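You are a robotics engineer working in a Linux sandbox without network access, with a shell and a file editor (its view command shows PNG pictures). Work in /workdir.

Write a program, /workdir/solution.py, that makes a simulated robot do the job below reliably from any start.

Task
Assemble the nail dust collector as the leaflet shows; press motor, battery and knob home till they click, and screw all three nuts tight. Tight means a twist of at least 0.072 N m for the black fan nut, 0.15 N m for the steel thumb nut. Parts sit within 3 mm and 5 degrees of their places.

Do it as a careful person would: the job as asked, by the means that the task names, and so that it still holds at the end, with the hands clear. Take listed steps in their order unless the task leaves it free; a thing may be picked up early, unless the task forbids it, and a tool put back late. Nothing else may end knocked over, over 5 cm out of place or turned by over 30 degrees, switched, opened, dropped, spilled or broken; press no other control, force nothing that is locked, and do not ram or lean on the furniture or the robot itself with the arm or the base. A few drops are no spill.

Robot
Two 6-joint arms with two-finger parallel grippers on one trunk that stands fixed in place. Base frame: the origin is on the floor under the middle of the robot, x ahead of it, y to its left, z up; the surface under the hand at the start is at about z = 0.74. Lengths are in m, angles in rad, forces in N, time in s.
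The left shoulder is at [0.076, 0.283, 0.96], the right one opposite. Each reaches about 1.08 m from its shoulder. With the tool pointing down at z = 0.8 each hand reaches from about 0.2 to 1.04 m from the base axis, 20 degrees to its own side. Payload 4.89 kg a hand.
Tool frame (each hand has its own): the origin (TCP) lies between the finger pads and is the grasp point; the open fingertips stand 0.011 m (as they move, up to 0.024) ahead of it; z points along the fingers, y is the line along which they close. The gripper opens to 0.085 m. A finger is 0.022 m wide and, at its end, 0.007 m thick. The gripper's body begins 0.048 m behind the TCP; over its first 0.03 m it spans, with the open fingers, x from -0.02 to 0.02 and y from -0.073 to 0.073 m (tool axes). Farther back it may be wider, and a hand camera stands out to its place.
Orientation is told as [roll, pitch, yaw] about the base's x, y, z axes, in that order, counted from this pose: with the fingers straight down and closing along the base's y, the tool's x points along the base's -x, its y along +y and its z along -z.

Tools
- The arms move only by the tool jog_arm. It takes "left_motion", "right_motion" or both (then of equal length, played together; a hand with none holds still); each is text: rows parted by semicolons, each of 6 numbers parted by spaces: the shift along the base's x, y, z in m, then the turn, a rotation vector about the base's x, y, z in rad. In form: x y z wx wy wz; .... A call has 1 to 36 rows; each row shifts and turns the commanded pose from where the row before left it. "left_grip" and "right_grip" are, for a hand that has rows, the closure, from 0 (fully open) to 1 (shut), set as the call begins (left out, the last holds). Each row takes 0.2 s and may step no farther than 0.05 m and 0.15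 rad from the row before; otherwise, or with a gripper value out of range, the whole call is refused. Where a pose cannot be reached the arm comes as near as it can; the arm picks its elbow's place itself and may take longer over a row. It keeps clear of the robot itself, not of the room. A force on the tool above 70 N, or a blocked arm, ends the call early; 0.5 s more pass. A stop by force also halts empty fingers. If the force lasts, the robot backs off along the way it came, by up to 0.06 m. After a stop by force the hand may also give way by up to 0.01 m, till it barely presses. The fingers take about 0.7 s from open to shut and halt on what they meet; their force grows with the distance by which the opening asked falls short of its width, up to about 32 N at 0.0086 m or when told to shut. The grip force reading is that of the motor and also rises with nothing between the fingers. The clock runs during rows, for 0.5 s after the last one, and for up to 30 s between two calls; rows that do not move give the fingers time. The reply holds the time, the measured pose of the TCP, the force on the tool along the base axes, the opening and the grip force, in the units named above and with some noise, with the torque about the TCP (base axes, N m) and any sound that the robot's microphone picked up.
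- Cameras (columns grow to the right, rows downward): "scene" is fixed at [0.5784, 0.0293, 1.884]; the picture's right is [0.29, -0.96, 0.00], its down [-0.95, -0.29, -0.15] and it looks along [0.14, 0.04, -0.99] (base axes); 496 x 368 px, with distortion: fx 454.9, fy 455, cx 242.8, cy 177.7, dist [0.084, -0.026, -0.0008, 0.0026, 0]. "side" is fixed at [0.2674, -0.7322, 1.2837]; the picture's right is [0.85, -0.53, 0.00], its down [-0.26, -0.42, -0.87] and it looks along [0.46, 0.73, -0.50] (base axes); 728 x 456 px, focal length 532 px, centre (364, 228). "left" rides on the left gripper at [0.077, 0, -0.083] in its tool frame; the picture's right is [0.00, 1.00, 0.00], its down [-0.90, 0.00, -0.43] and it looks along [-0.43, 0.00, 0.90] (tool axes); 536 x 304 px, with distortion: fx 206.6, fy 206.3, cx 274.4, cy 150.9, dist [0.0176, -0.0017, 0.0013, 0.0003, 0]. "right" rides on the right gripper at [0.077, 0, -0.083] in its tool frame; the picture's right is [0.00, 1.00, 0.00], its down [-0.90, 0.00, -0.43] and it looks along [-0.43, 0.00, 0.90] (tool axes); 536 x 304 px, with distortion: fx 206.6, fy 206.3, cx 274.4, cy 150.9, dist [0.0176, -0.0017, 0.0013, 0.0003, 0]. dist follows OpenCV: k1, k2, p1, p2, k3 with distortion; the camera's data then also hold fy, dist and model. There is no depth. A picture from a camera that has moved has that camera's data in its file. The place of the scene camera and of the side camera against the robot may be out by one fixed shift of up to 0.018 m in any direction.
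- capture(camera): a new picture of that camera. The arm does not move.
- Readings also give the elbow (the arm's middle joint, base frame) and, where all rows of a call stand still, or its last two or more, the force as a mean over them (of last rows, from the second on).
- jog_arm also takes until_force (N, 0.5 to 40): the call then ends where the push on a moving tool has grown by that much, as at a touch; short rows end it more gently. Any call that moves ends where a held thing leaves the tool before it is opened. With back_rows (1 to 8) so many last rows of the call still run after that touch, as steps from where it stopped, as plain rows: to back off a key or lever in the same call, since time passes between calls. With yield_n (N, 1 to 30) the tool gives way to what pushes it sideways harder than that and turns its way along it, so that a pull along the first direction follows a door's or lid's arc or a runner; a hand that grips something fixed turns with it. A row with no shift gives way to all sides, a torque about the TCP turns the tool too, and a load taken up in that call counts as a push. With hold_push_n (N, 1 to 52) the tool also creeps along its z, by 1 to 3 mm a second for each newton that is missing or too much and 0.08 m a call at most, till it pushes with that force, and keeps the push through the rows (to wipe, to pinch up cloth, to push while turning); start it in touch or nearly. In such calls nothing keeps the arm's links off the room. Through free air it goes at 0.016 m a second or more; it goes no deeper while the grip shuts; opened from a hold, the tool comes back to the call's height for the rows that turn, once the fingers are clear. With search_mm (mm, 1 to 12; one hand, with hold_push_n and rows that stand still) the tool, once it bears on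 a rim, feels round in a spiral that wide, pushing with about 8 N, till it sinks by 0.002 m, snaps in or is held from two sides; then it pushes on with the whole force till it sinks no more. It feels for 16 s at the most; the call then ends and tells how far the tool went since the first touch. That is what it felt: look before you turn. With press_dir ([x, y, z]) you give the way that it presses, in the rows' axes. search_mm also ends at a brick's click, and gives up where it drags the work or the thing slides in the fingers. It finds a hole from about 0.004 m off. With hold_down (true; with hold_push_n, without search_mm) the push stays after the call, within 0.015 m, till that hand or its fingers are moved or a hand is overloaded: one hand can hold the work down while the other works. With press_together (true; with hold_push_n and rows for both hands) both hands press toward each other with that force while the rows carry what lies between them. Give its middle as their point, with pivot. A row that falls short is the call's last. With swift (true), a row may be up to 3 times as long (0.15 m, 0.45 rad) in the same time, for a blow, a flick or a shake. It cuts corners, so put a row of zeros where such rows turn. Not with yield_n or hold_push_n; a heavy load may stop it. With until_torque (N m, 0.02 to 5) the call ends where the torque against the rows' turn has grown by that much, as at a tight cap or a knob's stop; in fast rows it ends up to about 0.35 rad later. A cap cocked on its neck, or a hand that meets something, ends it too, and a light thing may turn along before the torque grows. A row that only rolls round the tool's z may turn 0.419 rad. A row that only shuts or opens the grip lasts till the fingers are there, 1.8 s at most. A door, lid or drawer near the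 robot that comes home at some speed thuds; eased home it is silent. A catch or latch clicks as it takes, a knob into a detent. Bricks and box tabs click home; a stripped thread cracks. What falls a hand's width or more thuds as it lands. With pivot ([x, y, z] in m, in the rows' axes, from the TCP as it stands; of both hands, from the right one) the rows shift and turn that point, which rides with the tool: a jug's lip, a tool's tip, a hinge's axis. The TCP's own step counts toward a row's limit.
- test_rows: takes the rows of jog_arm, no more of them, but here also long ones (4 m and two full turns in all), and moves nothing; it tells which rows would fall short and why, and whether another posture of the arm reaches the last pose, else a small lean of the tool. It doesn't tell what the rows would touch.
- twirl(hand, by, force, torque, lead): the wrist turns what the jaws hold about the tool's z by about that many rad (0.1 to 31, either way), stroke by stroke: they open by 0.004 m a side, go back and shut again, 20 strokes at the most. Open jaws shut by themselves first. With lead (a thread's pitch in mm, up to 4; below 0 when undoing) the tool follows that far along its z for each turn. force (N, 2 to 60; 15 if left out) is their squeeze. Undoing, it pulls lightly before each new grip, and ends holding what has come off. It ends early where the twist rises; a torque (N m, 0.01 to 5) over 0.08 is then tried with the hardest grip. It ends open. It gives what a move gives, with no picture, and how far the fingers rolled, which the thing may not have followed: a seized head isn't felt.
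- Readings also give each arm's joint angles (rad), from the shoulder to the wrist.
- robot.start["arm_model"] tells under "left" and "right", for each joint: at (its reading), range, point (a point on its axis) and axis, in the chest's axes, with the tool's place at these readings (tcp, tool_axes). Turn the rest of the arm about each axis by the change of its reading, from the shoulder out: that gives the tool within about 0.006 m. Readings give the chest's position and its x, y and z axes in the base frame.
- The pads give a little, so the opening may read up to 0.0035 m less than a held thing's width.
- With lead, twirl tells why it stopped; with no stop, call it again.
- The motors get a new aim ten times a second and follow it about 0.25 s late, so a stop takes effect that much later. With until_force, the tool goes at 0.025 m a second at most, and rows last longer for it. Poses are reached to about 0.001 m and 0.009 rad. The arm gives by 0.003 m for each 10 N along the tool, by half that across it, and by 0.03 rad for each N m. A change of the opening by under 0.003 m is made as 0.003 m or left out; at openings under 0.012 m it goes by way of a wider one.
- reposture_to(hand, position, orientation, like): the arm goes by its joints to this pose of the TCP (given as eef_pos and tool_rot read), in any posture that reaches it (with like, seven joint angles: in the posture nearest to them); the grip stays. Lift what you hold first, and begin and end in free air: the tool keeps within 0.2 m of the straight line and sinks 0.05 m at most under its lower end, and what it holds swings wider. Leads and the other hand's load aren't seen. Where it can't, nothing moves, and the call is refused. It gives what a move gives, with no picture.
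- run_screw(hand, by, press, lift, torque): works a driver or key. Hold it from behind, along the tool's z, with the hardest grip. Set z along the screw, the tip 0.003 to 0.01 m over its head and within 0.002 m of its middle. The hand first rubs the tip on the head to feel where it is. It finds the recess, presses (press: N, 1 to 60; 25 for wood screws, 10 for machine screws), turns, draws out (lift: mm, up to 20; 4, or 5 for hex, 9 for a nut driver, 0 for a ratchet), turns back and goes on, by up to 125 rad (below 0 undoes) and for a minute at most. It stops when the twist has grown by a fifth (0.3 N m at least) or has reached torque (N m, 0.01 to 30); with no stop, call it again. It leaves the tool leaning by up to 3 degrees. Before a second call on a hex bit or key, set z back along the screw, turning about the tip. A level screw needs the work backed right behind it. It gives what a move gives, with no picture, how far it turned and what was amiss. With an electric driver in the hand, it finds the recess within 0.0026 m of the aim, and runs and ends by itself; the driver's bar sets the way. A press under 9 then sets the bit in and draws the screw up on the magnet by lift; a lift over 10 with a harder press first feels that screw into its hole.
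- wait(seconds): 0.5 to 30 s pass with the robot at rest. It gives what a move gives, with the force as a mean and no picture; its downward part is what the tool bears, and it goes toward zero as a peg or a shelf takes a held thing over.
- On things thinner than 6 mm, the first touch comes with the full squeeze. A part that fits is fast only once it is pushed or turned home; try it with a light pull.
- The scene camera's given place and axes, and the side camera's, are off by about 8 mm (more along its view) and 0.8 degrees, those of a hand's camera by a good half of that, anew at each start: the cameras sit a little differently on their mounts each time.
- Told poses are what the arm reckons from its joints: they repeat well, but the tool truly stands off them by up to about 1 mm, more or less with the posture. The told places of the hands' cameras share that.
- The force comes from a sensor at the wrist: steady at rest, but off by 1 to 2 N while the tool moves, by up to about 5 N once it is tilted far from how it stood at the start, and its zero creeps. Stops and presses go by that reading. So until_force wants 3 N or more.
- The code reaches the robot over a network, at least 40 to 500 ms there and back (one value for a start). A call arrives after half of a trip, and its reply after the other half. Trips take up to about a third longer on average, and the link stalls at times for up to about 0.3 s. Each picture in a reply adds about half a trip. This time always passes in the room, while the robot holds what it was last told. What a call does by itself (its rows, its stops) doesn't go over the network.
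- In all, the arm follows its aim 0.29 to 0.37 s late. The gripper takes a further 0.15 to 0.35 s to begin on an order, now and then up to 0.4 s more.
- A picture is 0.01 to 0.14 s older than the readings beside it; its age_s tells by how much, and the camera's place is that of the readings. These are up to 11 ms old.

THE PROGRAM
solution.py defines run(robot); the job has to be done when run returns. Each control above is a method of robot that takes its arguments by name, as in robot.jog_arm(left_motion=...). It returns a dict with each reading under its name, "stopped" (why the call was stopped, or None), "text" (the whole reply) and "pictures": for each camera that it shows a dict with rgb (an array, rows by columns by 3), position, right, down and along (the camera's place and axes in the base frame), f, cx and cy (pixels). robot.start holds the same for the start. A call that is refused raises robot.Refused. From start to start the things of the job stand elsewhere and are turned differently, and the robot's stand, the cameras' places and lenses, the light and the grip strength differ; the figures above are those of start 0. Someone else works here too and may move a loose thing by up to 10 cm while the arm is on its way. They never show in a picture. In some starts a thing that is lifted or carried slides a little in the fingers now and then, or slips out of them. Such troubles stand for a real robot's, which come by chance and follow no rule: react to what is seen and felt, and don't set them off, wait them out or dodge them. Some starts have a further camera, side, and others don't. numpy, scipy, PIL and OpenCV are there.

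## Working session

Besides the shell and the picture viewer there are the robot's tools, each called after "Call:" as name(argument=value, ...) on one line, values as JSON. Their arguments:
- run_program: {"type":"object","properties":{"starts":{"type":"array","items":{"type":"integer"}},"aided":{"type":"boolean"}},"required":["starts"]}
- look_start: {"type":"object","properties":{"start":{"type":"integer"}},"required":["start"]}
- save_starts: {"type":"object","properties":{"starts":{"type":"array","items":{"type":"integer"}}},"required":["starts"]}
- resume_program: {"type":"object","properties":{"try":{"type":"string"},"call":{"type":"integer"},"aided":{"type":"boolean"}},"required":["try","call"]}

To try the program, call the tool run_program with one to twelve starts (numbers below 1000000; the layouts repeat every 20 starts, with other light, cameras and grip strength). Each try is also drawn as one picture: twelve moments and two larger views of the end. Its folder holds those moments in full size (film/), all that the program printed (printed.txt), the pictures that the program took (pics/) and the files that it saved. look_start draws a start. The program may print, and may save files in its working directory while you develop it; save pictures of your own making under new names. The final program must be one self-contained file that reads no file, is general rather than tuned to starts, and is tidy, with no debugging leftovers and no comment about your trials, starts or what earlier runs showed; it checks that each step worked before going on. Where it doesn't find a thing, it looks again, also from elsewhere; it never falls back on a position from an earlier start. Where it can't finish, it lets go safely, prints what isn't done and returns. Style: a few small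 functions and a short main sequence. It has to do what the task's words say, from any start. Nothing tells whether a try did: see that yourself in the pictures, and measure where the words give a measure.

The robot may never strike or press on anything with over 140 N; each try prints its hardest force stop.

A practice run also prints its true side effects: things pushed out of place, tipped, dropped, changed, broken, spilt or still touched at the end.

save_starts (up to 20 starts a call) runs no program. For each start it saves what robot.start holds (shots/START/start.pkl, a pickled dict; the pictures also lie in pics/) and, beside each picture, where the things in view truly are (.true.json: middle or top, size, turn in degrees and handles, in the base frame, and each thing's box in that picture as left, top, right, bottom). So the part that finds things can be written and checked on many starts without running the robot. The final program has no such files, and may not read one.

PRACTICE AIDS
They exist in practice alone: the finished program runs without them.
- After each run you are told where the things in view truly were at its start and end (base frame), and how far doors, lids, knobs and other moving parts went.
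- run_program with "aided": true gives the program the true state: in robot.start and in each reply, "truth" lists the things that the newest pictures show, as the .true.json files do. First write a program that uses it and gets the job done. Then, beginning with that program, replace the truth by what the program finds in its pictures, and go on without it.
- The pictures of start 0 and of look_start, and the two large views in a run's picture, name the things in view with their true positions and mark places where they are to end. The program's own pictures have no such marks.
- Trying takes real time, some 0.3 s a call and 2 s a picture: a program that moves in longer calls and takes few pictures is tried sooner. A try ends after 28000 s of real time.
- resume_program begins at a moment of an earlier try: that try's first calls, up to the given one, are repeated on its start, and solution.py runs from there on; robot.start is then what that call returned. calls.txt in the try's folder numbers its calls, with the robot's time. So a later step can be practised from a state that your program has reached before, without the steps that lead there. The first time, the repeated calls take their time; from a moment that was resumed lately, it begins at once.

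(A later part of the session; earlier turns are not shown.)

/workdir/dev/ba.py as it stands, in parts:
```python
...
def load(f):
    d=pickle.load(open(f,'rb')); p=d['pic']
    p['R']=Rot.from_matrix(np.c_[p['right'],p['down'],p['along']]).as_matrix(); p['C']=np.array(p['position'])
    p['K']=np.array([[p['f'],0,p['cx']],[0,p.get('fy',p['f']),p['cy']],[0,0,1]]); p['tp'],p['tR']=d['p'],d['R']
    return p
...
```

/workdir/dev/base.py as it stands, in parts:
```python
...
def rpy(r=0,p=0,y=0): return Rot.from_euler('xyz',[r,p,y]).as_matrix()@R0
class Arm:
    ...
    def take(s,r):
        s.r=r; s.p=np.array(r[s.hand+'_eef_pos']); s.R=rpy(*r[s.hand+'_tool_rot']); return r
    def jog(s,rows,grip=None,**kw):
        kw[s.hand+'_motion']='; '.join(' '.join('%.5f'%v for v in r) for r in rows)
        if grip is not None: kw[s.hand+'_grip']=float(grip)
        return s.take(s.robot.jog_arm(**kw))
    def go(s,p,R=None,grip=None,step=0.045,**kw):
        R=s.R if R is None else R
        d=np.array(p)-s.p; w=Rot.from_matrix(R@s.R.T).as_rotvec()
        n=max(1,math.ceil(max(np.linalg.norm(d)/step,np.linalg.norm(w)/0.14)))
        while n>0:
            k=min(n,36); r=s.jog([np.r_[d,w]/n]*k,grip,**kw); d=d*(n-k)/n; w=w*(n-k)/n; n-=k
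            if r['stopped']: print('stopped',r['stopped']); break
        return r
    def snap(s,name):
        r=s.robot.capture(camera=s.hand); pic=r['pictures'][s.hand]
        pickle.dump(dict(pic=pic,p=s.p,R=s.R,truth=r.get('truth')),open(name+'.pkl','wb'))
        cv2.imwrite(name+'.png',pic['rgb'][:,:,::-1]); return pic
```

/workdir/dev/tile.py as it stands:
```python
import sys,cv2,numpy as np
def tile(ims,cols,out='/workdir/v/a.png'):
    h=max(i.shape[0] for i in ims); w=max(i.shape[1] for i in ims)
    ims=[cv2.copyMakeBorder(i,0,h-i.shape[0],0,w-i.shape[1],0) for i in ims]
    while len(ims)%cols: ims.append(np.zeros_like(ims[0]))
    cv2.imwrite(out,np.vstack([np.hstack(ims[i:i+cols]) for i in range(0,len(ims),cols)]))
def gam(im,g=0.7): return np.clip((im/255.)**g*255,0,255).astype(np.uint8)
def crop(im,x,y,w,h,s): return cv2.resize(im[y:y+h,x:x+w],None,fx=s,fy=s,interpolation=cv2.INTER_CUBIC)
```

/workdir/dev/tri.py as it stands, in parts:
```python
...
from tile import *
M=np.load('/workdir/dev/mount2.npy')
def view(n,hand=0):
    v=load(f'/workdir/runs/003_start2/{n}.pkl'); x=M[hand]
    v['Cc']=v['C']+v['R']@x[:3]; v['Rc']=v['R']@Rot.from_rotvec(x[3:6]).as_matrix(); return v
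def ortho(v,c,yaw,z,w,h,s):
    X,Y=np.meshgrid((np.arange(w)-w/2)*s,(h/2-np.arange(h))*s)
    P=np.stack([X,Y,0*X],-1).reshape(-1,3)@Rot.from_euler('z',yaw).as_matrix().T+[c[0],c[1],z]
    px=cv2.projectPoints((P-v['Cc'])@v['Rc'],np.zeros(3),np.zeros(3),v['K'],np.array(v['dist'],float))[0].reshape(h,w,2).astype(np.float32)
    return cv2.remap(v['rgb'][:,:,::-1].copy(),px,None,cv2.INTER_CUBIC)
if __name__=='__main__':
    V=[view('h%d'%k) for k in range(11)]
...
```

View /workdir/v/a.png

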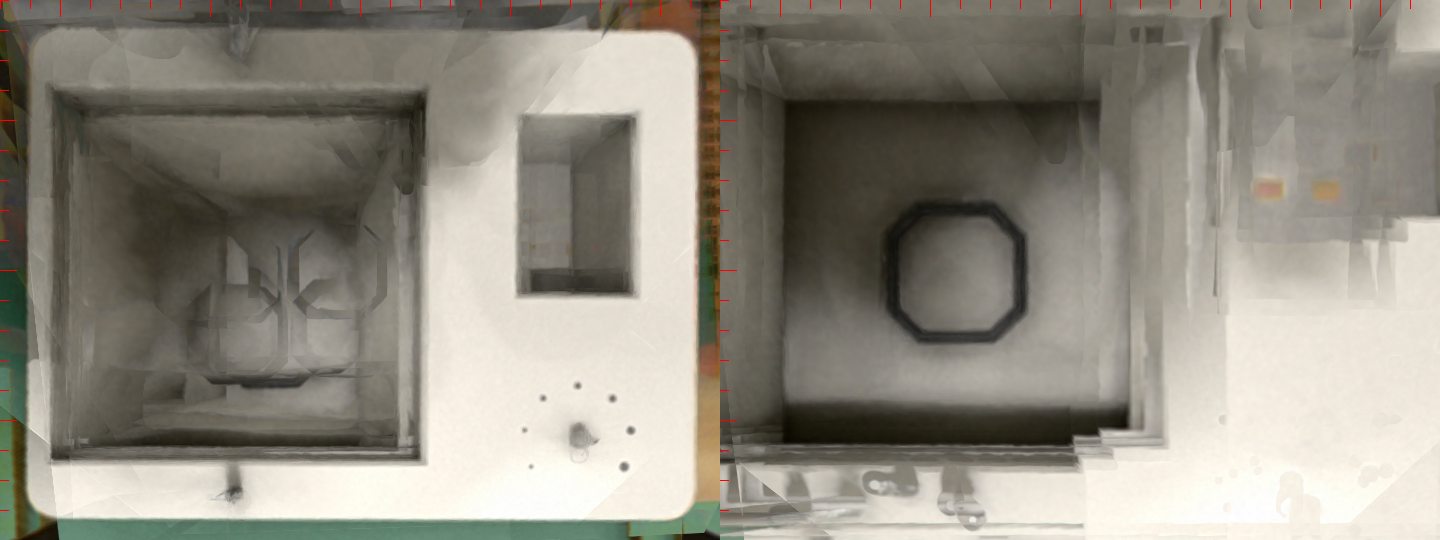

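```bash
cd /workdir; mkdir -p src; cat > src/10_geometry.py <<'E'
import math
from dataclasses import dataclass

import cv2
import numpy as np
from scipy.spatial import ConvexHull
from scipy.spatial.transform import Rotation

MM = 0.001
X, Y, Z = np.eye(3)


# ---------------------------------------------------------------- geometry

def turn(vector):
    return Rotation.from_rotvec(vector).as_matrix()


def turn_of(matrix):
    return Rotation.from_matrix(matrix).as_rotvec()


def unit(v):
    return v / (np.linalg.norm(v, axis=-1, keepdims=True) + 1e-12)


def wrap(angle, period=2 * math.pi):
    return (angle + period / 2) % period - period / 2


@dataclass
class Pose:
    p: np.ndarray
    R: np.ndarray

    def __call__(self, points):
        return np.asarray(points) @ self.R.T + self.p

    def __matmul__(self, other):
        return Pose(self(other.p), self.R @ other.R)

    def inverse(self):
        return Pose(-self.p @ self.R, self.R.T)

    def moved(self, shift):
        return Pose(self.p + shift, self.R)

    def turned(self, vector):
        return Pose(self.p, turn(vector) @ self.R)

    @property
    def yaw(self):
        return math.atan2(self.R[1, 0] - self.R[0, 1], self.R[0, 0] + self.R[1, 1])

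    @property
    def tilt(self):
        return math.acos(np.clip(self.R[2, 2], -1, 1))


def upright(x, y, z, yaw=0.0):
    return Pose(np.array([x, y, z], float), turn(Z * yaw))


def disc(radius, x=0, y=0, sides=28):
    a = np.arange(sides) * 2 * math.pi / sides
    return np.c_[x + radius * np.cos(a), y + radius * np.sin(a)]


def plate(length, width, x=0, y=0, corner=0, steps=5):
    """A rectangle's outline, its corners cut (steps=1) or rounded."""
    a = np.linspace(0, math.pi / 2, steps + 1 if corner else 1)
    q = np.c_[length / 2 + corner * (np.cos(a) - 1), width / 2 + corner * (np.sin(a) - 1)]
    return np.vstack([q, q[::-1] * [-1, 1], -q, q[::-1] * [1, -1]]) + [x, y]


def at(outline, z):
    return np.c_[outline, np.full(len(outline), z)] * MM


def prism(outline, low, high):
    return np.vstack([at(outline, low), at(outline, high)])


class Shape:
    """A thing's edges, from convex solids and flat marks; screens only hide edges."""

    def __init__(self, solids=(), marks=(), screens=(), spacing=1.5):
        edges, self.hulls = [], []
        for k, points in enumerate([*solids, *screens]):
            hull = ConvexHull(points)
            self.hulls.append(np.unique(hull.equations.round(7), axis=0))
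            normals = hull.equations[:, :3]
            for i, j in np.argwhere(hull.neighbors > np.arange(len(normals))[:, None]):
                a, b = points[np.delete(hull.simplices[i], j)]
                n, m = normals[i], normals[hull.neighbors[i, j]]
                if k < len(solids) and n @ m < 0.9999:
                    edges.append((a, b, n, m))
        for mark in marks:
            n = unit(np.cross(mark[1] - mark[0], mark[2] - mark[1]))
            edges += [(a, b, n, n) for a, b in zip(mark, np.roll(mark, -1, 0))]
        rows = []
        for a, b, n, m in edges:
            length = np.linalg.norm(b - a)
            count = max(1, round(length / (spacing * MM)))
            rows += [np.r_[a + (b - a) * (i + 0.5) / count, (b - a) / length, n, m, length / count]
                     for i in range(count)]
        self.points, self.tangents, self.n, self.m, self.lengths = np.hsplit(np.array(rows), [3, 6, 9, 12])
        crease = (self.n * self.m).sum(1)
        self.sharp = (crease < 0.8) | (crease > 0.9999)
        self.corners = np.vstack([*solids, *screens] or marks)

    def hides(self, points, eye, depth=0.4 * MM):
        rays, hidden = unit(eye - points), np.zeros(len(points), bool)
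        for planes in self.hulls:
            slope = rays @ planes[:, :3].T
            t = -(points @ planes[:, :3].T + planes[:, 3]) / np.where(abs(slope) < 1e-9, 1e-9, slope)
            enter = np.where(slope <= -1e-9, t, 0).max(1).clip(0)
            hidden |= np.where(slope > -1e-9, t, 9).min(1) - enter > depth
        return hidden

    def visible(self, eye):
        rays = unit(eye - self.points)
        front, other = (self.n * rays).sum(1) > 0.03, (self.m * rays).sum(1) > 0.03
        index = np.flatnonzero((front ^ other) | (front & self.sharp))
        return index[~self.hides(self.points[index] + rays[index] * 0.2 * MM, eye)]
E
cat > dev/sweep.py <<'E'
from tri import *
import sys
def sweep(tag,hand,c,yaw,zs,w,h,s):
    V=[view(tag+str(k),hand) for k in range(4)]
    return [np.hstack([np.mean([ortho(v,c,np.radians(yaw),z,w,h,s) for v in V],0).astype(np.uint8)]) for z in zs]
ims=[]
for tag,c,yaw,zs,s in (('mot',(0.554,0.373),135,(0.764,0.766,0.768,0.79),1/6000),('imp',(0.685,0.214),-90,(0.756,0.762,0.764,0.774),1/3000),('fil',(0.668,0.385),77,(0.758,0.760,0.762,0.772),1/2500)):
    ims+=sweep(tag,0,c,yaw,zs,340,340,s)
tile(ims,4)
E
./py dev/sweep.py
```

```text
(no output)
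```

View /workdir/v/a.png

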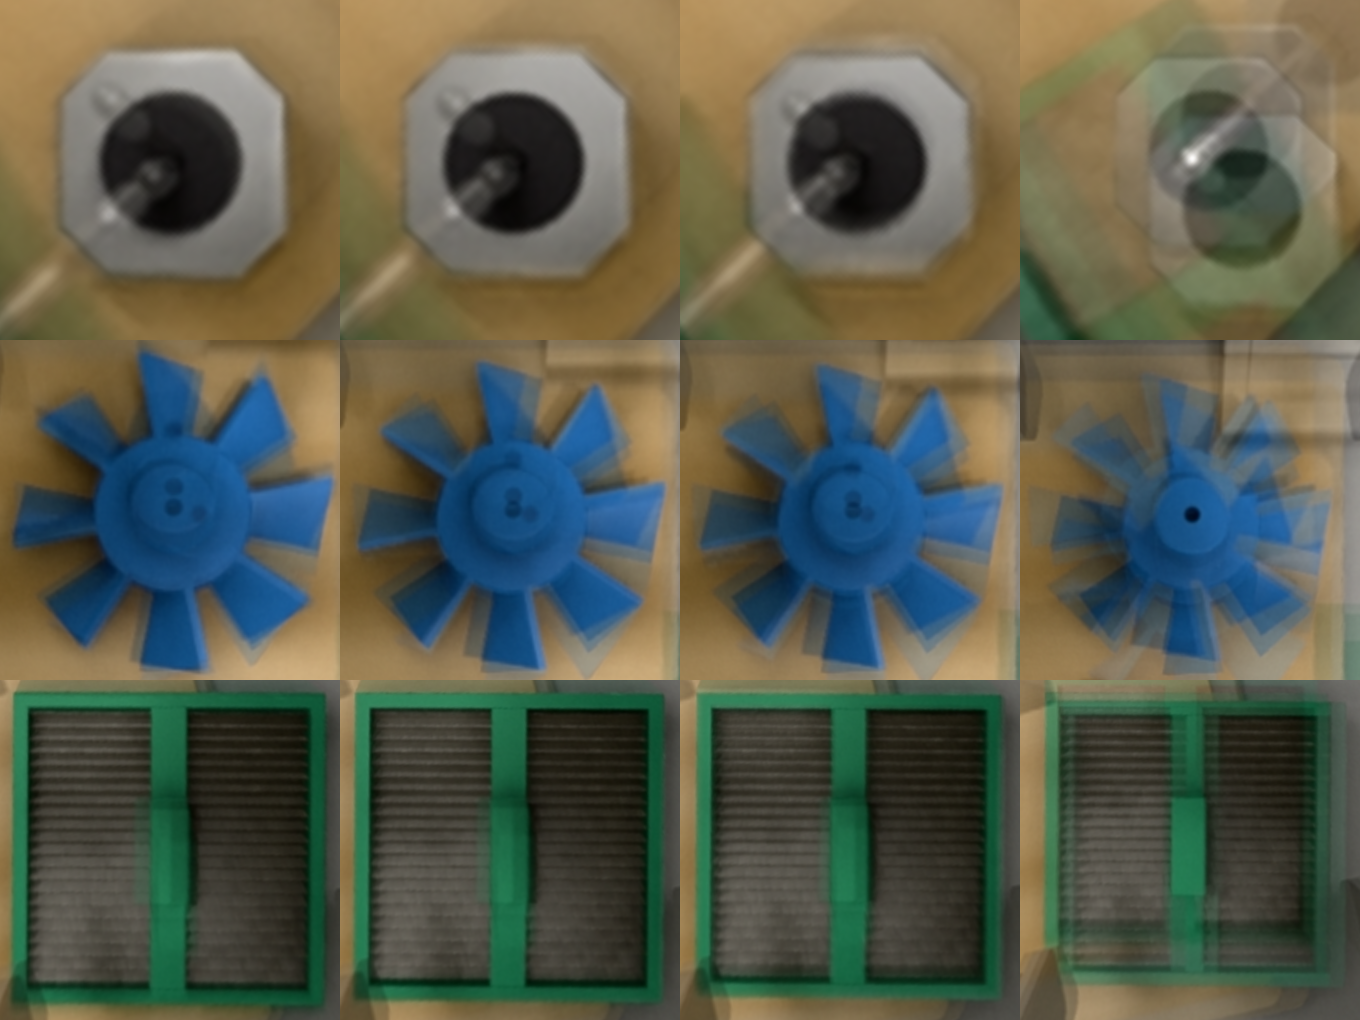

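```bash
cd /workdir; cat > src/20_vision.py <<'E'


# ---------------------------------------------------------------- pictures and fitting

class View:
    """One picture, with the pose of its camera corrected by the hand's mount."""

    def __init__(self, picture, eye=None, tool=None, opening=0.085):
        self.rgb = np.asarray(picture["rgb"], np.uint8)
        self.image = cv2.GaussianBlur(np.sqrt(self.rgb.astype(np.float32) + 6) * 16, (0, 0), 0.6)
        axes = np.c_[picture["right"], picture["down"], picture["along"]]
        self.told = Pose(np.array(picture["position"], float), Rotation.from_matrix(axes).as_matrix())
        self.f = np.array([picture["f"], picture.get("fy", picture["f"])])
        self.centre = np.array([picture["cx"], picture["cy"]])
        self.dist = np.array(picture.get("dist", np.zeros(5)), float)
        self.eye, self.tool, self.opening = eye, tool, opening
        self.free = np.ones(self.rgb.shape[:2], np.uint8)

    @property
    def pose(self):
        return self.told @ self.eye.mount if self.eye else self.told

    def pixels(self, local):
        x, y = (local[:, :2] / local[:, 2:].clip(0.01)).clip(-2.2, 2.2).T
        k1, k2, p1, p2, k3 = self.dist
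        r = x * x + y * y
        s = 1 + r * (k1 + r * (k2 + r * k3))
        return np.c_[x * s + 2 * p1 * x * y + p2 * (r + 2 * x * x),
                     y * s + 2 * p2 * x * y + p1 * (r + 2 * y * y)] * self.f + self.centre

    def project(self, points):
        return self.pixels(self.pose.inverse()(points))

    def sample(self, image, px, border=cv2.BORDER_REPLICATE):
        return cv2.remap(image, px.astype(np.float32), None, cv2.INTER_LINEAR, borderMode=border)

    def sees(self, px):
        return self.sample(self.free, px[None], cv2.BORDER_CONSTANT)[0] > 0


def edge_profiles(view, shape, pose, offsets):
    """The colour steps across each visible edge of the shape, and how those edges move."""
    camera = view.pose
    index = shape.visible(pose.inverse()(camera.p))
    relative = camera.inverse() @ pose
    local = relative(shape.points[index])
    px = view.pixels(local)
    along = view.pixels(local + shape.tangents[index] @ relative.R.T * shape.lengths[index]) - px
    keep = view.sees(px) & (local[:, 2] > 0.03) if len(px) else np.zeros(0, bool)
    if not keep.any():
        return None
    local, px, along = local[keep], px[keep], along[keep]
    normal = unit(along[:, ::-1] * [1, -1])
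    line = px[:, None] + normal[:, None] * offsets[:, None]
    step = sum(view.sample(view.image, line + (along * s + normal * 0.7)[:, None])
               - view.sample(view.image, line + (along * s - normal * 0.7)[:, None]) for s in (-0.3, 0.3))
    pull = np.c_[normal, -(normal * local[:, :2]).sum(1) / local[:, 2]] * view.f[0] / local[:, 2:]
    return np.linalg.norm(step, axis=2) / 3.5, np.linalg.norm(along, axis=1), local, pull


def edge_offsets(view, shape, pose, reach):
    offsets = np.arange(-reach, reach + 0.01, 0.5)
    found = edge_profiles(view, shape, pose, offsets)
    if found is None:
        return None
    steps, lengths, local, pull = found
    peaks = (steps[:, 1:-1] >= steps[:, :-2]) & (steps[:, 1:-1] > steps[:, 2:])
    merit = peaks * np.sqrt(steps[:, 1:-1]) * np.exp(-(offsets[1:-1] / reach) ** 2)
    rows, best = np.arange(len(steps)), merit.argmax(1) + 1
    a, b, c = steps[rows, best - 1], steps[rows, best], steps[rows, best + 1]
    offset = offsets[best] + (0.25 * (a - c) / np.minimum(a - 2 * b + c, -1e-6)).clip(-0.3, 0.3)
    return offset, peaks.any(1) * b * b / (b * b + 30), lengths, local, pull


def edge_match(views, shape, pose):
    """The share of the shape's visible edges that the pictures bear out."""
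    good = total = 0.0
    for view in views:
        found = edge_offsets(view, shape, pose, 2)
        if found:
            offset, strength, lengths = found[:3]
            good += (lengths * strength * np.exp(-(offset / 0.8) ** 2)).sum()
            total += lengths.sum()
    return good / (total + 10)


def fit(views, shape, pose, slack, reaches=(6, 4, 3, 2, 2, 2), eye=None):
    """Moves the pose, within about its slack, onto the pictured edges; with an eye, its mount too."""
    start = pose
    stiffness = 1 / np.r_[slack, [6 * MM] * 3, [0.012] * 3] ** 2
    for reach in reaches:
        A, b = [], []
        for view in views:
            found = edge_offsets(view, shape, pose, reach)
            if found:
                offset, strength, lengths, local, pull = found
                camera = view.pose
                world = pull @ camera.R.T
                A.append(np.c_[world, np.cross(camera(local) - pose.p, world),
                               -pull * (view.eye is eye), -np.cross(local, pull) * (view.eye is eye)])
                b.append(np.c_[offset, strength * lengths])
        if not A:
            break
        count = 12 if eye else 6
        A, (offset, weight), prior = np.vstack(A)[:, :count], np.vstack(b).T, stiffness[:count]
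        drift = np.r_[pose.p - start.p, turn_of(pose.R @ start.R.T)]
        if eye:
            drift = np.r_[drift, eye.mount.p, turn_of(eye.mount.R)]
        x = np.zeros(count)
        for _ in range(5):
            w = weight / (1 + ((offset - A @ x) / (0.22 * reach)) ** 2) ** 2
            x = np.linalg.solve(A.T @ (A * w[:, None]) + np.diag(prior), A.T @ (w * offset) - prior * drift)
        pose = pose.moved(x[:3]).turned(x[3:6])
        if eye:
            eye.mount = eye.mount @ Pose(x[6:9], turn(x[9:]))
    return pose
E
cat > dev/lib.py <<'E'
import glob,pickle,sys
for _f in sorted(glob.glob('/workdir/src/[0-2]*.py')): exec(compile(open(_f).read(),_f,'exec'))
from tile import *
class E:
    def __init__(s,x=np.zeros(6)): s.mount=Pose(x[:3].copy(),turn(x[3:6]))
def draw(v,shape,pose,s=4,half=None,col=(0,0,255)):
    idx=shape.visible(pose.inverse()(v.pose.p)); px=v.project(pose(shape.points[idx]))
    allp=v.project(pose(shape.corners)); c=(allp.min(0)+allp.max(0))/2
    if half is None: half=int((allp.max(0)-allp.min(0)).max()/2+8)
    x0,y0=(c-half).astype(int); 
    Mx=np.float32([[s,0,-x0*s],[0,s,-y0*s]]); im=cv2.warpAffine(gam(v.rgb[:,:,::-1]),Mx,(int(2*half*s),)*2,flags=cv2.INTER_CUBIC)
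    for p in px: cv2.circle(im,tuple((((p-[x0,y0])*s)*16).astype(int).tolist()),12,col,-1,cv2.LINE_AA,4)
    return im
def drawn(v,shape,pose,size=330):
    allp=v.project(pose(shape.corners)); half=min(200,int((allp.max(0)-allp.min(0)).max()/2+8))
    return cv2.resize(draw(v,shape,pose,size/2/half,half),(size,size))
E
cat > dev/dims.py <<'E'
from lib import *
M=np.load('/workdir/dev/mount2.npy'); EY=[E(M[0]),E(M[1])]
def V(n,h):
    d=pickle.load(open(f'/workdir/runs/003_start2/{n}.pkl','rb')); v=View(d['pic'],EY[h])
    m=v.free; cv2.fillPoly(m,[np.array([[0,215],[120,225],[165,182],[197,182],[200,230],[160,304],[0,304]]),np.array([[536,215],[430,225],[378,182],[345,182],[342,230],[380,304],[536,304]])],0)
    return v
def dimfit(fn,d,views,pose,slack,eye=None,it=4,fixed=()):
    from scipy.optimize import minimize_scalar
    def sc(d):
        s=fn(**d); t=0;L=0
        for v in views:
            f=edge_profiles(v,s,pose,np.zeros(1))
            if f: t+=(np.sqrt(f[0][:,0])*f[1]).sum(); L+=f[1].sum()
        return t/L
    for i in range(it):
        pose=fit(views,fn(**d),pose,slack,eye=eye)
        for k in d:
            if k in fixed: continue
            xs=d[k]+np.linspace(-1,1,9)*(2.5,1.2,0.6,0.4,0.4,0.4)[i]; ys=np.array([sc({**d,k:x}) for x in xs]); j=int(np.clip(ys.argmax(),1,7))
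            den=ys[j-1]-2*ys[j]+ys[j+1]
            d[k]=float(xs[j]+np.clip(0.5*(ys[j-1]-ys[j+1])/min(den,-1e-9),-1,1)*(xs[1]-xs[0]))
    pose=fit(views,fn(**d),pose,slack,eye=eye)
    print(fn.__name__,{k:round(x,2) for k,x in d.items()},(pose.p*1e3).round(2),'yaw %.2f tilt %.2f'%(np.degrees(pose.yaw),np.degrees(pose.tilt)),'match %.2f'%edge_match(views,fn(**d),pose),flush=True)
    if eye: print('  mount',(eye.mount.p*1e3).round(2),np.degrees(turn_of(eye.mount.R)).round(3))
    return [drawn(v,fn(**d),pose) for v in views]
FL=np.array([.01,.01,1e-5,1e-5,1e-5,.2]); FZ=np.array([.01,.01,.002,1e-3,1e-3,.2])
def housing(L,W,r,H,wx,wh,bx,by,bl,bw,kx,ky,kr,so,si,sz,sy,sh,kh):
    scr=[prism(plate(10,130,wx+s*62),2,61) for s in(-1,1)]+[prism(plate(130,10,wx,s*62),2,61) for s in(-1,1)]
    dots=[at(disc(1.2,kx+kr*np.cos(a),ky+kr*np.sin(a),8),H) for a in np.radians(np.arange(-30,140,40))]
    return Shape([prism(plate(L,W,corner=r),H-1,H)]*0+[prism(disc(2.5,wx,s*sy,12),H,sh) for s in(-1,1)]+[prism(disc(3,kx,ky,12),H,kh)],
      [at(plate(L,W,corner=r),H),at(plate(wh,wh,wx),H),at(plate(bw,bl,bx,by),H),at(plate(so,so,wx,corner=so*.23,steps=1),sz),at(plate(si,si,wx,corner=si*.215,steps=1),sz)]+dots,scr,spacing=3)
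if __name__=='__main__':
    views=[V('h%d'%k,0) for k in range(11)]
    ims=dimfit(housing,dict(L=224,W=164,r=10,H=70,wx=-42,wh=126,bx=72,by=24,bl=62,bw=41,kx=72,ky=-54,kr=18,so=47,si=39,sz=8,sy=73,sh=100,kh=80),views,upright(.606,-.029,.74,np.radians(-92)),FZ,EY[0],fixed=('L','H'))
    tile([cv2.resize(i,None,fx=1,fy=1) for i in ims[:8]],4)
    np.save('/workdir/dev/mountL.npy',np.r_[EY[0].mount.p,turn_of(EY[0].mount.R)])
E
time ./py dev/dims.py
```

```text
housing {'L': 224, 'W': 163.99, 'r': 10.2, 'H': 70, 'wx': -41.81, 'wh': 124.28, 'bx': 72.64, 'by': 23.52, 'bl': 60.11, 'bw': 40.39, 'kx': 72.25, 'ky': -54.85, 'kr': 18.07, 'so': 47.04, 'si': 38.09, 'sz': 8.87, 'sy': 73.01, 'sh': 99.6, 'kh': 80.12} [604.9  -29.63 739.6 ] yaw -92.23 tilt 0.17 match 0.69
  mount [3.28 1.34 3.55] [-0.28  -0.226 -0.398]
real	0m17.160s
user	0m17.276s
sys	0m0.068s
```

View /workdir/v/a.png

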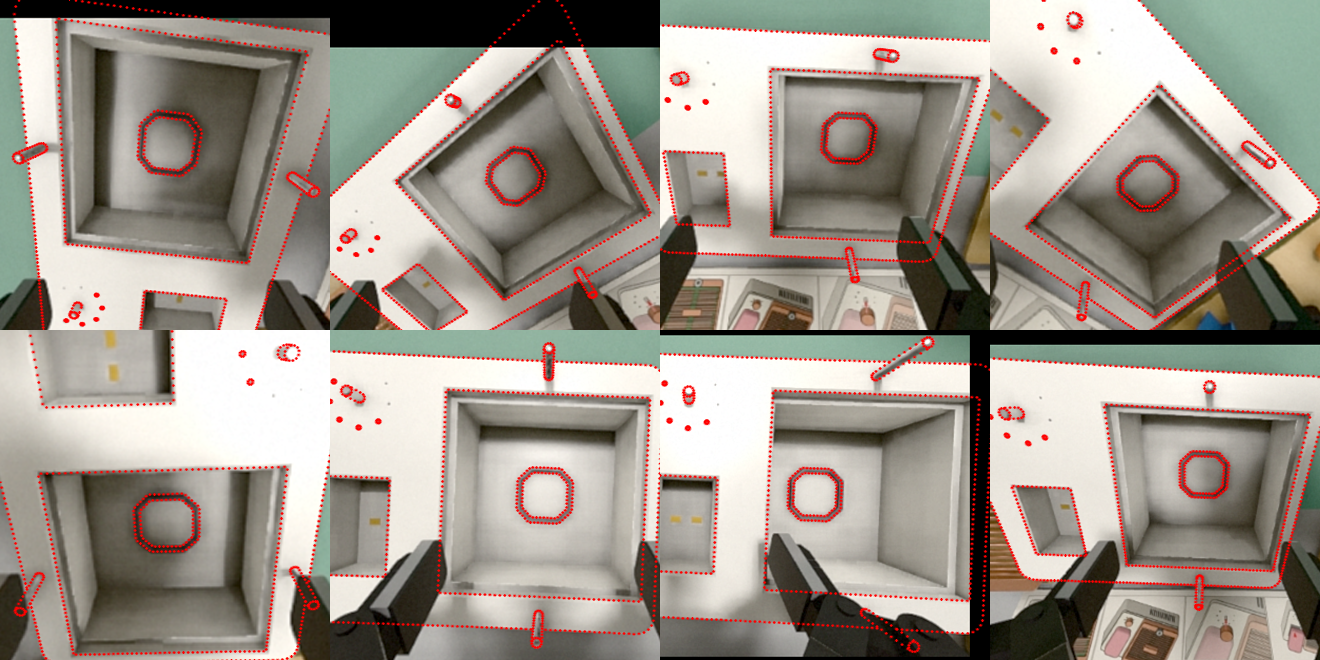

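```bash
cd /workdir; cat > dev/dims2.py <<'E'
from dims import *
EY[0].mount=E(np.load('/workdir/dev/mountL.npy')).mount
EY[1].mount=E(np.array([-1.5e-3,-5e-3,2e-3,0,0,0])).mount
def vs(t,h): return [V(t+str(k),h) for k in range(4)]
ims=[]
def motor(a,c,h,r,h2,sr,sh): return Shape([prism(plate(a,a,corner=c,steps=1),0,h),prism(disc(sr,sides=12),h2,sh)],[at(disc(r),h2)])
def knob(r,h): return Shape([prism(disc(r),0,h)])
def nut(r,h,hr): return Shape([prism(disc(r),0,h)],[at(disc(hr,sides=14),h)])
def imp(r,h,hr,hh,br,r0,r1,w0,w1,z0,z1):
    bl=[]
    for k in range(8):
        q=np.array([[r0,w0,z1],[r0,-w0,z0],[r1,-w1,z0],[r1,w1,z1]])
        bl.append(np.vstack([q+[0,0.6,-0.6],q-[0,0.6,-0.6]])*MM@turn(Z*k*np.pi/4).T)
    return Shape([prism(disc(r),0,h),prism(disc(hr),h,hh)]+bl,[at(disc(br,sides=14),hh)])
def fil(a,h,i,b,tw,tl,th): return Shape([prism(plate(a,a),0,h),prism(plate(tw,tl),h,th)],[at(plate((i-b)/2,i,s*(i+b)/4),h) for s in(-1,1)],spacing=3)
def gri(a,b,c,h,ia,ib,hy,hr,tl,tw,th): return Shape([prism(plate(a,b,corner=c),0,h),prism(plate(tl,tw),h,th)],[at(plate(ia,ib),h)]+[at(disc(hr,0,s*hy,14),h) for s in(-1,1)],spacing=3)
def pad(a,b,c,z0,z1,h,e): return Shape([np.vstack([prism(plate(a,b,corner=c),z0,z1),at(plate(a-2*e,b-2*e,corner=c-e*0.6),h)])],spacing=2)
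def bat(a,b,h,la,lb): return Shape([prism(plate(a,b),0,h)],[at(plate(la,lb),h)],spacing=2)
r=np.radians
ims+=dimfit(motor,dict(a=38,c=8,h=16,r=12,h2=17,sr=2.5,sh=45),vs('mot',0),upright(.554,.373,.748,r(135)),FZ)[::2]
ims+=dimfit(knob,dict(r=13,h=16),vs('knob',0),upright(.546,.186,.748),FZ)[::2]
ims+=dimfit(nut,dict(r=10,h=14,hr=3),vs('nut',0),upright(.606,.239,.748),FZ)[::2]
ims+=dimfit(imp,dict(r=26,h=12,hr=12,hh=26,br=2.7,r0=25,r1=51,w0=6,w1=10,z0=1,z1=12),vs('imp',0),upright(.685,.214,.748,r(-90)),FZ,it=5)[::2]
ims+=dimfit(fil,dict(a=124,h=10,i=112,b=14,tw=13,tl=40,th=24),vs('fil',0),upright(.668,.385,.748,r(77)),FZ)[::2]
g=dict(a=140,b=164,c=10,h=20,ia=124,ib=124,hy=73,hr=3,tl=46,tw=14,th=33)
p=upright(.663,-.25,.748,r(-90))
fit(vs('gri',1),gri(**g),p,FZ,reaches=(14,10,8,6,4,3,2),eye=EY[1])
ims+=dimfit(gri,g,vs('gri',1),p,FZ,EY[1],fixed=('a','b'),it=5)[::2]
ims+=dimfit(pad,dict(a=56,b=96,c=12,z0=8,z1=24,h=29,e=4),vs('pad',1),upright(.643,-.423,.748,r(-157)),FZ)[::2]
ims+=dimfit(bat,dict(a=38,b=60,h=44,la=28,lb=46),vs('bat',1),upright(.393,-.269,.74,r(176)),FZ)[::2]
ims+=dimfit(nut,dict(r=12,h=13,hr=3),vs('tn',1),upright(.448,-.237,.74),FZ)[1::2]
tile([cv2.resize(i,(250,250),interpolation=cv2.INTER_AREA) for i in ims],6)
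E
time ./py dev/dims2.py
```

```text
Traceback (most recent call last):
  File "/workdir/dev/dims2.py", line 20, in <module>
    ims+=dimfit(motor,dict(a=38,c=8,h=16,r=12,h2=17,sr=2.5,sh=45),vs('mot',0),upright(.554,.373,.748,r(135)),FZ)[::2]
         ~~~~~~^^^^^^^^^^^^^^^^^^^^^^^^^^^^^^^^^^^^^^^^^^^^^^^^^^^^^^^^^^^^^^^^^^^^^^^^^^^^^^^^^^^^^^^^^^^^^^^^^
  File "/workdir/dev/dims.py", line 19, in dimfit
    xs=d[k]+np.linspace(-1,1,9)*(2.5,1.2,0.6,0.4,0.4,0.4)[i]; ys=np.array([sc({**d,k:x}) for x in xs]); j=int(np.clip(ys.argmax(),1,7))
                                                                           ~~^^^^^^^^^^^
  File "/workdir/dev/dims.py", line 10, in sc
    s=fn(**d); t=0;L=0
  File "/workdir/dev/dims2.py", line 6, in motor
    def motor(a,c,h,r,h2,sr,sh): return Shape([prism(plate(a,a,corner=c,steps=1),0,h),prism(disc(sr,sides=12),h2,sh)],[at(disc(r),h2)])
                                        ~~~~~^^^^^^^^^^^^^^^^^^^^^^^^^^^^^^^^^^^^^^^^^^^^^^^^^^^^^^^^^^^^^^^^^^^^^^^^^^^^^^^^^^^^^^^^^^
  File "/workdir/src/10_geometry.py", line 90, in __init__
    hull = ConvexHull(points)
  File "scipy/spatial/_qhull.pyx", line 2492, in scipy.spatial._qhull.ConvexHull.__init__
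  File "scipy/spatial/_qhull.pyx", line 356, in scipy.spatial._qhull._Qhull.__init__
scipy.spatial._qhull.QhullError: QH6013 qhull input error: input is less than 3-dimensional since all points have the same x coordinate    0

While executing:  | qhull i Qt
Options selected for Qhull 2020.2.r 2020/08/31:
  run-id 517792817  incidence  Qtriangulate  _pre-merge  _zero-centrum
  _max-width 0.028  Error-roundoff 4e-17  _one-merge 2.8e-16
  _near-inside 1.4e-15  Visible-distance 8.1e-17  U-max-coplanar 8.1e-17
  Width-outside 1.6e-16  _wide-facet 4.8e-16  _maxoutside 3.2e-16


real	0m0.754s
user	0m0.895s
sys	0m0.044s
```

View /workdir/v/a.png

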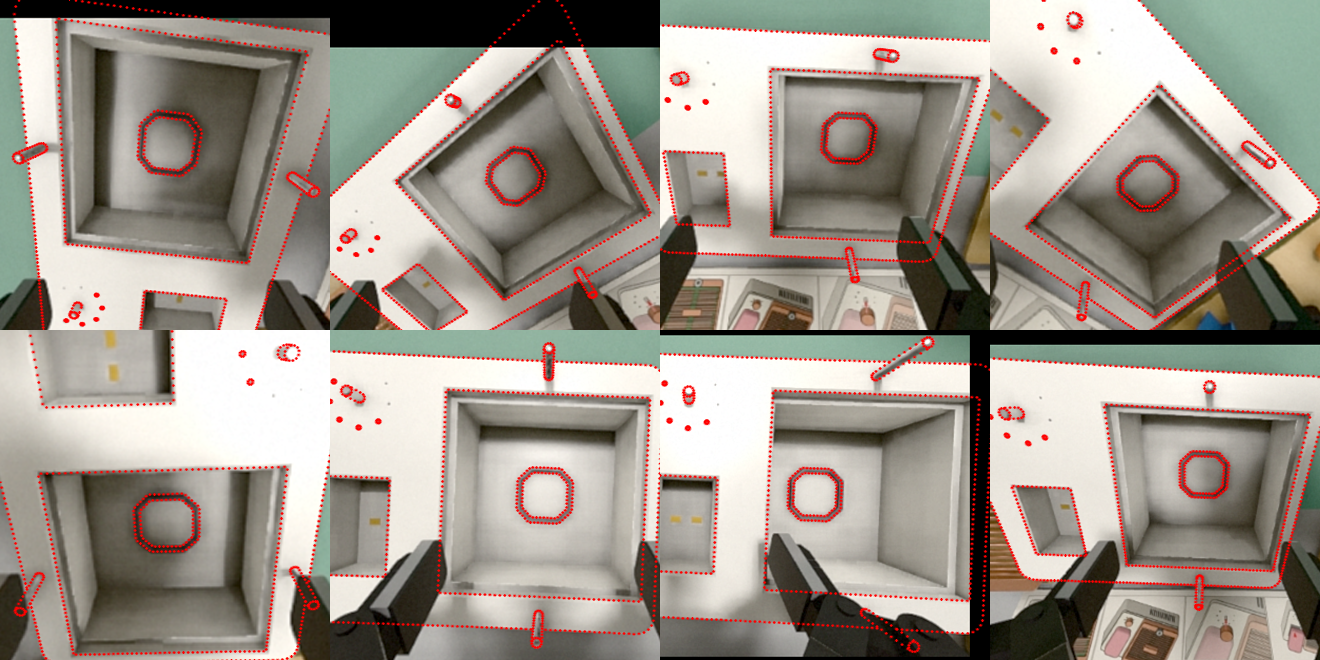

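```bash
cd /workdir; sed -i 's/def sc(d):/def sc(d):\n        d={k:(x if abs(x)>0.2 else 0.2) for k,x in d.items()}/' dev/dims.py; time ./py dev/dims2.py 2>&1 | tail -20
```

```text
motor {'a': 37.48, 'c': 8.06, 'h': 15.32, 'r': 11.69, 'h2': 17.27, 'sr': 2.58, 'sh': 41.46} [552.74 372.5  748.98] yaw 135.52 tilt 0.02 match 0.61
knob {'r': 12.62, 'h': 15.56} [545.16 185.55 747.25] yaw 5.67 tilt 0.01 match 0.53
nut {'r': 9.65, 'h': 14.18, 'hr': -0.38} [604.92 238.55 746.18] yaw 6.05 tilt 0.01 match 0.56
imp {'r': 26.11, 'h': 10.3, 'hr': 12.66, 'hh': 24.43, 'br': 2.55, 'r0': 24.93, 'r1': 51.75, 'w0': 6.52, 'w1': 11.13, 'z0': -0.98, 'z1': 11.25} [683.67 213.43 748.61] yaw -89.74 tilt 0.02 match 0.56
fil {'a': 123.86, 'h': 10.64, 'i': 111.75, 'b': 13.93, 'tw': 14.46, 'tl': 39.05, 'th': 21.92} [666.77 384.5  749.01] yaw 76.68 tilt 0.21 match 0.78
gri {'a': 140, 'b': 164, 'c': 9.71, 'h': 19.53, 'ia': 126.69, 'ib': 123.76, 'hy': 75.6, 'hr': 1.03, 'tl': 44.7, 'tw': 14.99, 'th': 33.49} [ 665.03 -250.28  746.79] yaw -90.42 tilt 0.14 match 0.43
  mount [ 0.42  0.86 -5.48] [-0.505 -0.363 -0.087]
pad {'a': 57.14, 'b': 98.24, 'c': 11.76, 'z0': 3.3, 'z1': 22.87, 'h': 28.89, 'e': 4.43} [ 642.6  -421.68  745.56] yaw -157.01 tilt 0.08 match 0.39
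bat {'a': 38.34, 'b': 60.85, 'h': 43.28, 'la': 27.83, 'lb': 46.59} [ 392.12 -267.47  739.36] yaw 175.20 tilt 0.01 match 0.65
nut {'r': 11.5, 'h': 12.92, 'hr': 3.11} [ 447.46 -235.14  738.83] yaw -7.11 tilt 0.01 match 0.44
real	0m32.897s
user	0m32.991s
sys	0m0.132s
```

View /workdir/v/a.png

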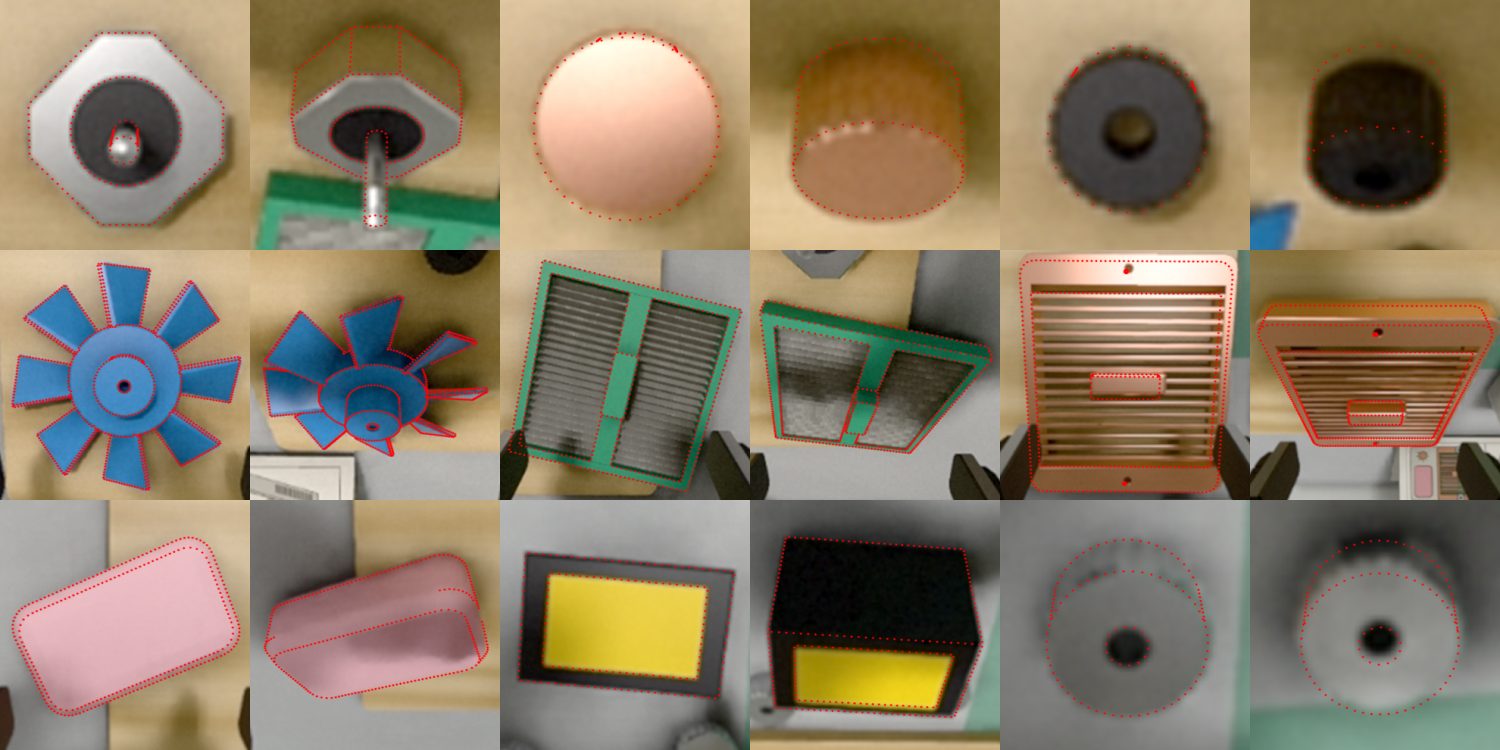

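```bash
cd /workdir; cat dev/base.py > solution.py; cat >> solution.py <<'E'
CAMP=np.array([0.077,0,-0.083]); CAMZ=np.array([-0.43,0,0.903])
def view(A,tgt,dist,pitch,yaw,name):
    R=rpy(0,pitch,yaw)
    p=np.array(tgt)-R@CAMZ*dist-R@CAMP
    A.go(p,R); A.jog([np.zeros(6)]*1); A.snap(name)
def show(A,tag):
    r=A.r;h=A.hand
    print(tag,r['time_s'],r[h+'_eef_pos'],r[h+'_tool_rot'],r[h+'_wrist_force'],r[h+'_grip_width'],r[h+'_finger_force'],r['stopped'])
def run(robot):
    L,A=Arm(robot,'left'),Arm(robot,'right')
    T={}
    for t in robot.start['truth']: T.setdefault(t['name'],np.array(t['centre']))
    L.go([0.5,0.45,1.05])
    A.go([0.42,-0.03,0.9],rpy()); show(A,'go')
    for k in range(3): A.take(robot.wait(seconds=0.5)); show(A,'wait')
    for k in range(3): A.jog([np.zeros(6)]); show(A,'zero')
    for k in range(4): A.jog([[0.0003,0,0,0,0,0.002]]); show(A,'+0.3')
    A.jog([[0.0,0.04,0,0,0,0.14]]*3); show(A,'+120')
    A.take(robot.capture(camera='right')); show(A,'cap')
    A.jog([[0.0,-0.04,0,0,0,-0.14]]*3); show(A,'-120')
    A.jog([np.zeros(6)]); show(A,'zero')
    for g in (0,0.15,0.3,0.45,0.55,0.7,0.8,0.9,1.0):
        A.go([0.42,-0.03,0.9],rpy(),grip=g); A.jog([np.zeros(6)]*2); show(A,'grip %.2f'%g); A.snap('g%03d'%(g*100))
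        if g in (0,0.3,0.55,0.7,1.0):
            A.go([0.42,-0.03,0.775],rpy())
            A.jog([[0,0,-0.001,0,0,0]]*30,until_force=4); show(A,'touch')
            if g==0: print(A.r['text'][:300])
            A.jog([np.zeros(6)]*2); show(A,'zero')
            A.jog([[0,0,0.01,0,0,0]]); show(A,'+10')
    A.go([0.42,-0.03,0.95],rpy(),grip=0)
    h=T['dust collector housing']; k=0
    for yaw,pitch,d in ((-1.5,0,.2),(-0.7,0.1,.19),(0,0.4,.17),(0,-0.45,.2),(0.7,0,.19),(1.5,0.3,.19)):
        view(A,h+[0,0,0.02],d,pitch,yaw,'h%d'%k);k+=1
    def part(A,n,tag,dist,yaw):
        c=T[n]
        A.go([c[0]-0.02,c[1],0.92],rpy())
        view(A,c,dist,0.3,0,tag+'0')
        view(A,c,dist+0.02,-0.5,0,tag+'1')
        view(A,c,dist+0.02,-0.3,yaw,tag+'2')
        view(A,c,dist+0.02,-0.3,-yaw,tag+'3')
        A.go([c[0]-0.02,c[1],0.92],rpy())
    part(A,'copper grille','gri',0.19,1.5)
    part(A,'wrist pad','pad',0.15,1.5)
E
```

```text
(no output)
```

Call:
run_program(starts=[2], aided=true)

```text
start 2: the program crashed; ended at 17 s after 14 calls; force stops 0; side effects: none; picture: runs/004_start2/film.png
truly, at the start (base frame, m): dust collector housing middle [0.606, -0.029, 0.79], turned -92.0 degrees; fan impeller middle [0.685, 0.214, 0.761], turned -90.0 degrees; pleated filter middle [0.668, 0.385, 0.76], turned 77.0 degrees; copper grille middle [0.663, -0.25, 0.764], turned -90.0 degrees; wrist pad middle [0.643, -0.423, 0.762], turned -157.0 degrees; fan motor middle [0.554, 0.373, 0.77], turned 135.0 degrees; black fan nut middle [0.606, 0.239, 0.755], turned 131.0 degrees; steel thumb nut middle [0.448, -0.237, 0.747], turned 0.0 degrees; steel thumb nut middle [0.456, -0.313, 0.747], turned 47.0 degrees; battery pack middle [0.393,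 -0.269, 0.762], turned 176.0 degrees; speed knob middle [0.546, 0.186, 0.756], turned -170.0 degrees; right dust collector parts board middle [0.623, -0.302, 0.744], turned -90.0 degrees; left dust collector parts board middle [0.623, 0.282, 0.744], turned -90.0 degrees; dust collector leaflet middle [0.863, -0.01, 0.873], turned -90.0 degrees
truly, at the end (base frame, m): dust collector housing middle [0.606, -0.029, 0.79], turned -92.0 degrees; fan impeller middle [0.685, 0.214, 0.761], turned -90.0 degrees; pleated filter middle [0.668, 0.385, 0.76], turned 77.0 degrees; copper grille middle [0.663, -0.25, 0.764], turned -90.0 degrees; wrist pad middle [0.643, -0.423, 0.762], turned -157.0 degrees; fan motor middle [0.554, 0.373, 0.77], turned 135.0 degrees; black fan nut middle [0.606, 0.239, 0.755], turned 131.0 degrees; steel thumb nut middle [0.448, -0.237, 0.747], turned 0.0 degrees; steel thumb nut middle [0.456, -0.313, 0.747], turned 47.0 degrees; battery pack middle [0.393, -0.269, 0.762], turned 176.0 degrees; speed knob middle [0.546, 0.186, 0.756], turned -170.0 degrees; left dust collector parts board middle [0.623, 0.282, 0.744], turned -90.0 degrees
go 4.3 [0.419, -0.0301, 0.9002] [-0.003, -0.002, 0.0] [0.0, 0.0, -0.1] 0.0851 0.1 None
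wait 5.5 [0.4194, -0.0303, 0.9002] [0.0, 0.0, 0.0] [0.0, -0.2, -0.1] 0.0851 0.0 None
wait 6.7 [0.4194, -0.0303, 0.9002] [0.0, 0.0, 0.0] [0.1, 0.1, -0.2] 0.0851 0.2 None
wait 7.9 [0.4194, -0.0303, 0.9002] [0.0, 0.0, 0.0] [0.1, 0.0, -0.2] 0.0851 0.1 None
zero 8.9 [0.4194, -0.0303, 0.9002] [0.0, 0.0, 0.0] [0.0, 0.0, -0.2] 0.0851 0.1 None
zero 10.0 [0.4194, -0.0303, 0.9002] [0.0, 0.0, 0.0] [0.3, 0.1, -0.1] 0.0851 0.0 None
zero 11.1 [0.4194, -0.0303, 0.9002] [0.0, 0.0, 0.0] [0.1, 0.0, 0.0] 0.0851 0.0 None
+0.3 12.2 [0.4194, -0.0303, 0.9002] [0.0, 0.0, 0.0] [0.0, -0.2, -0.2] 0.0851 0.0 None
+0.3 13.3 [0.4206, -0.0296, 0.9005] [0.0, 0.0, 0.0] [0.1, -0.3, 0.0] 0.0851 0.0 None
+0.3 14.3 [0.4206, -0.0296, 0.9005] [0.0, 0.0, 0.01] [0.2, -0.1, 0.0] 0.0851 0.0 None
+0.3 15.4 [0.4206, -0.0296, 0.9005] [0.0, 0.0, 0.009] [0.0, -0.1, 0.1] 0.0851 0.1 None
+120 16.9 [0.421, 0.0903, 0.9006] [-0.002, -0.002, 0.426] [0.1, 0.0, 0.1] 0.0851 0.0 None
Traceback (most recent call last):
  File "solution.py", line 45, in run
    A.take(robot.capture(camera='right')); show(A,'cap')
    ~~~~~~^^^^^^^^^^^^^^^^^^^^^^^^^^^^^^^
  File "solution.py", line 10, in take
    s.r=r; s.p=np.array(r[s.hand+'_eef_pos']); s.R=rpy(*r[s.hand+'_tool_rot']); return r
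                        ~^^^^^^^^^^^^^^^^^^^
KeyError: 'right_eef_pos'
```

```bash
cd /workdir; python3 - <<'E'
s=open('solution.py').read()
a=s.index("    for k in range(3): A.take(robot.wait"); b=s.index("    for g in (0,0.15")
s=s[:a]+'''    A.jog([np.zeros(6)]); 
    cp=np.array([0.42,-0.03,0.9]); cR=rpy(); rng=np.random.default_rng(0)
    def mv(rows,tag):
        nonlocal cp,cR
        for r in rows: cp=cp+np.array(r[:3]); cR=Rot.from_rotvec(r[3:]).as_matrix()@cR
        A.jog(rows); print(tag,'err mm',((A.p-cp)*1e3).round(1),'mrad',(Rot.from_matrix(A.R@cR.T).as_rotvec()*1e3).round(0),A.r['time_s'])
    Z6=[0.]*6
    for k in range(8): mv([[0.0003,0,0,0,0,0],Z6],'x+.3')
    for k in range(8): mv([[0,0,0,0,0,0.002],Z6],'yaw+2')
    for k in range(6):
        d=np.r_[rng.normal(size=3)*0.015,rng.normal(size=3)*0.03]
        mv([d,d,Z6],'big'); mv([Z6],' still'); mv([[0,0,0.003,0,0,0],[0,0,-0.003,0,0,0],Z6],' dither'); mv([[0,0,0,0,0,0.03],[0,0,0,0,0,-0.03],Z6],' dither rot')
    for k in range(6):
        d=np.r_[rng.normal(size=3)*0.0005,rng.normal(size=3)*0.003]
        mv([d+[0,0,0.004,0,0,0],[0,0,-0.004,0,0,0],Z6],'small+dither')
    print(robot.capture(camera='right').keys())
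'''+s[b:]
open('solution.py','w').write(s)
E
```

```text
(no output)
```

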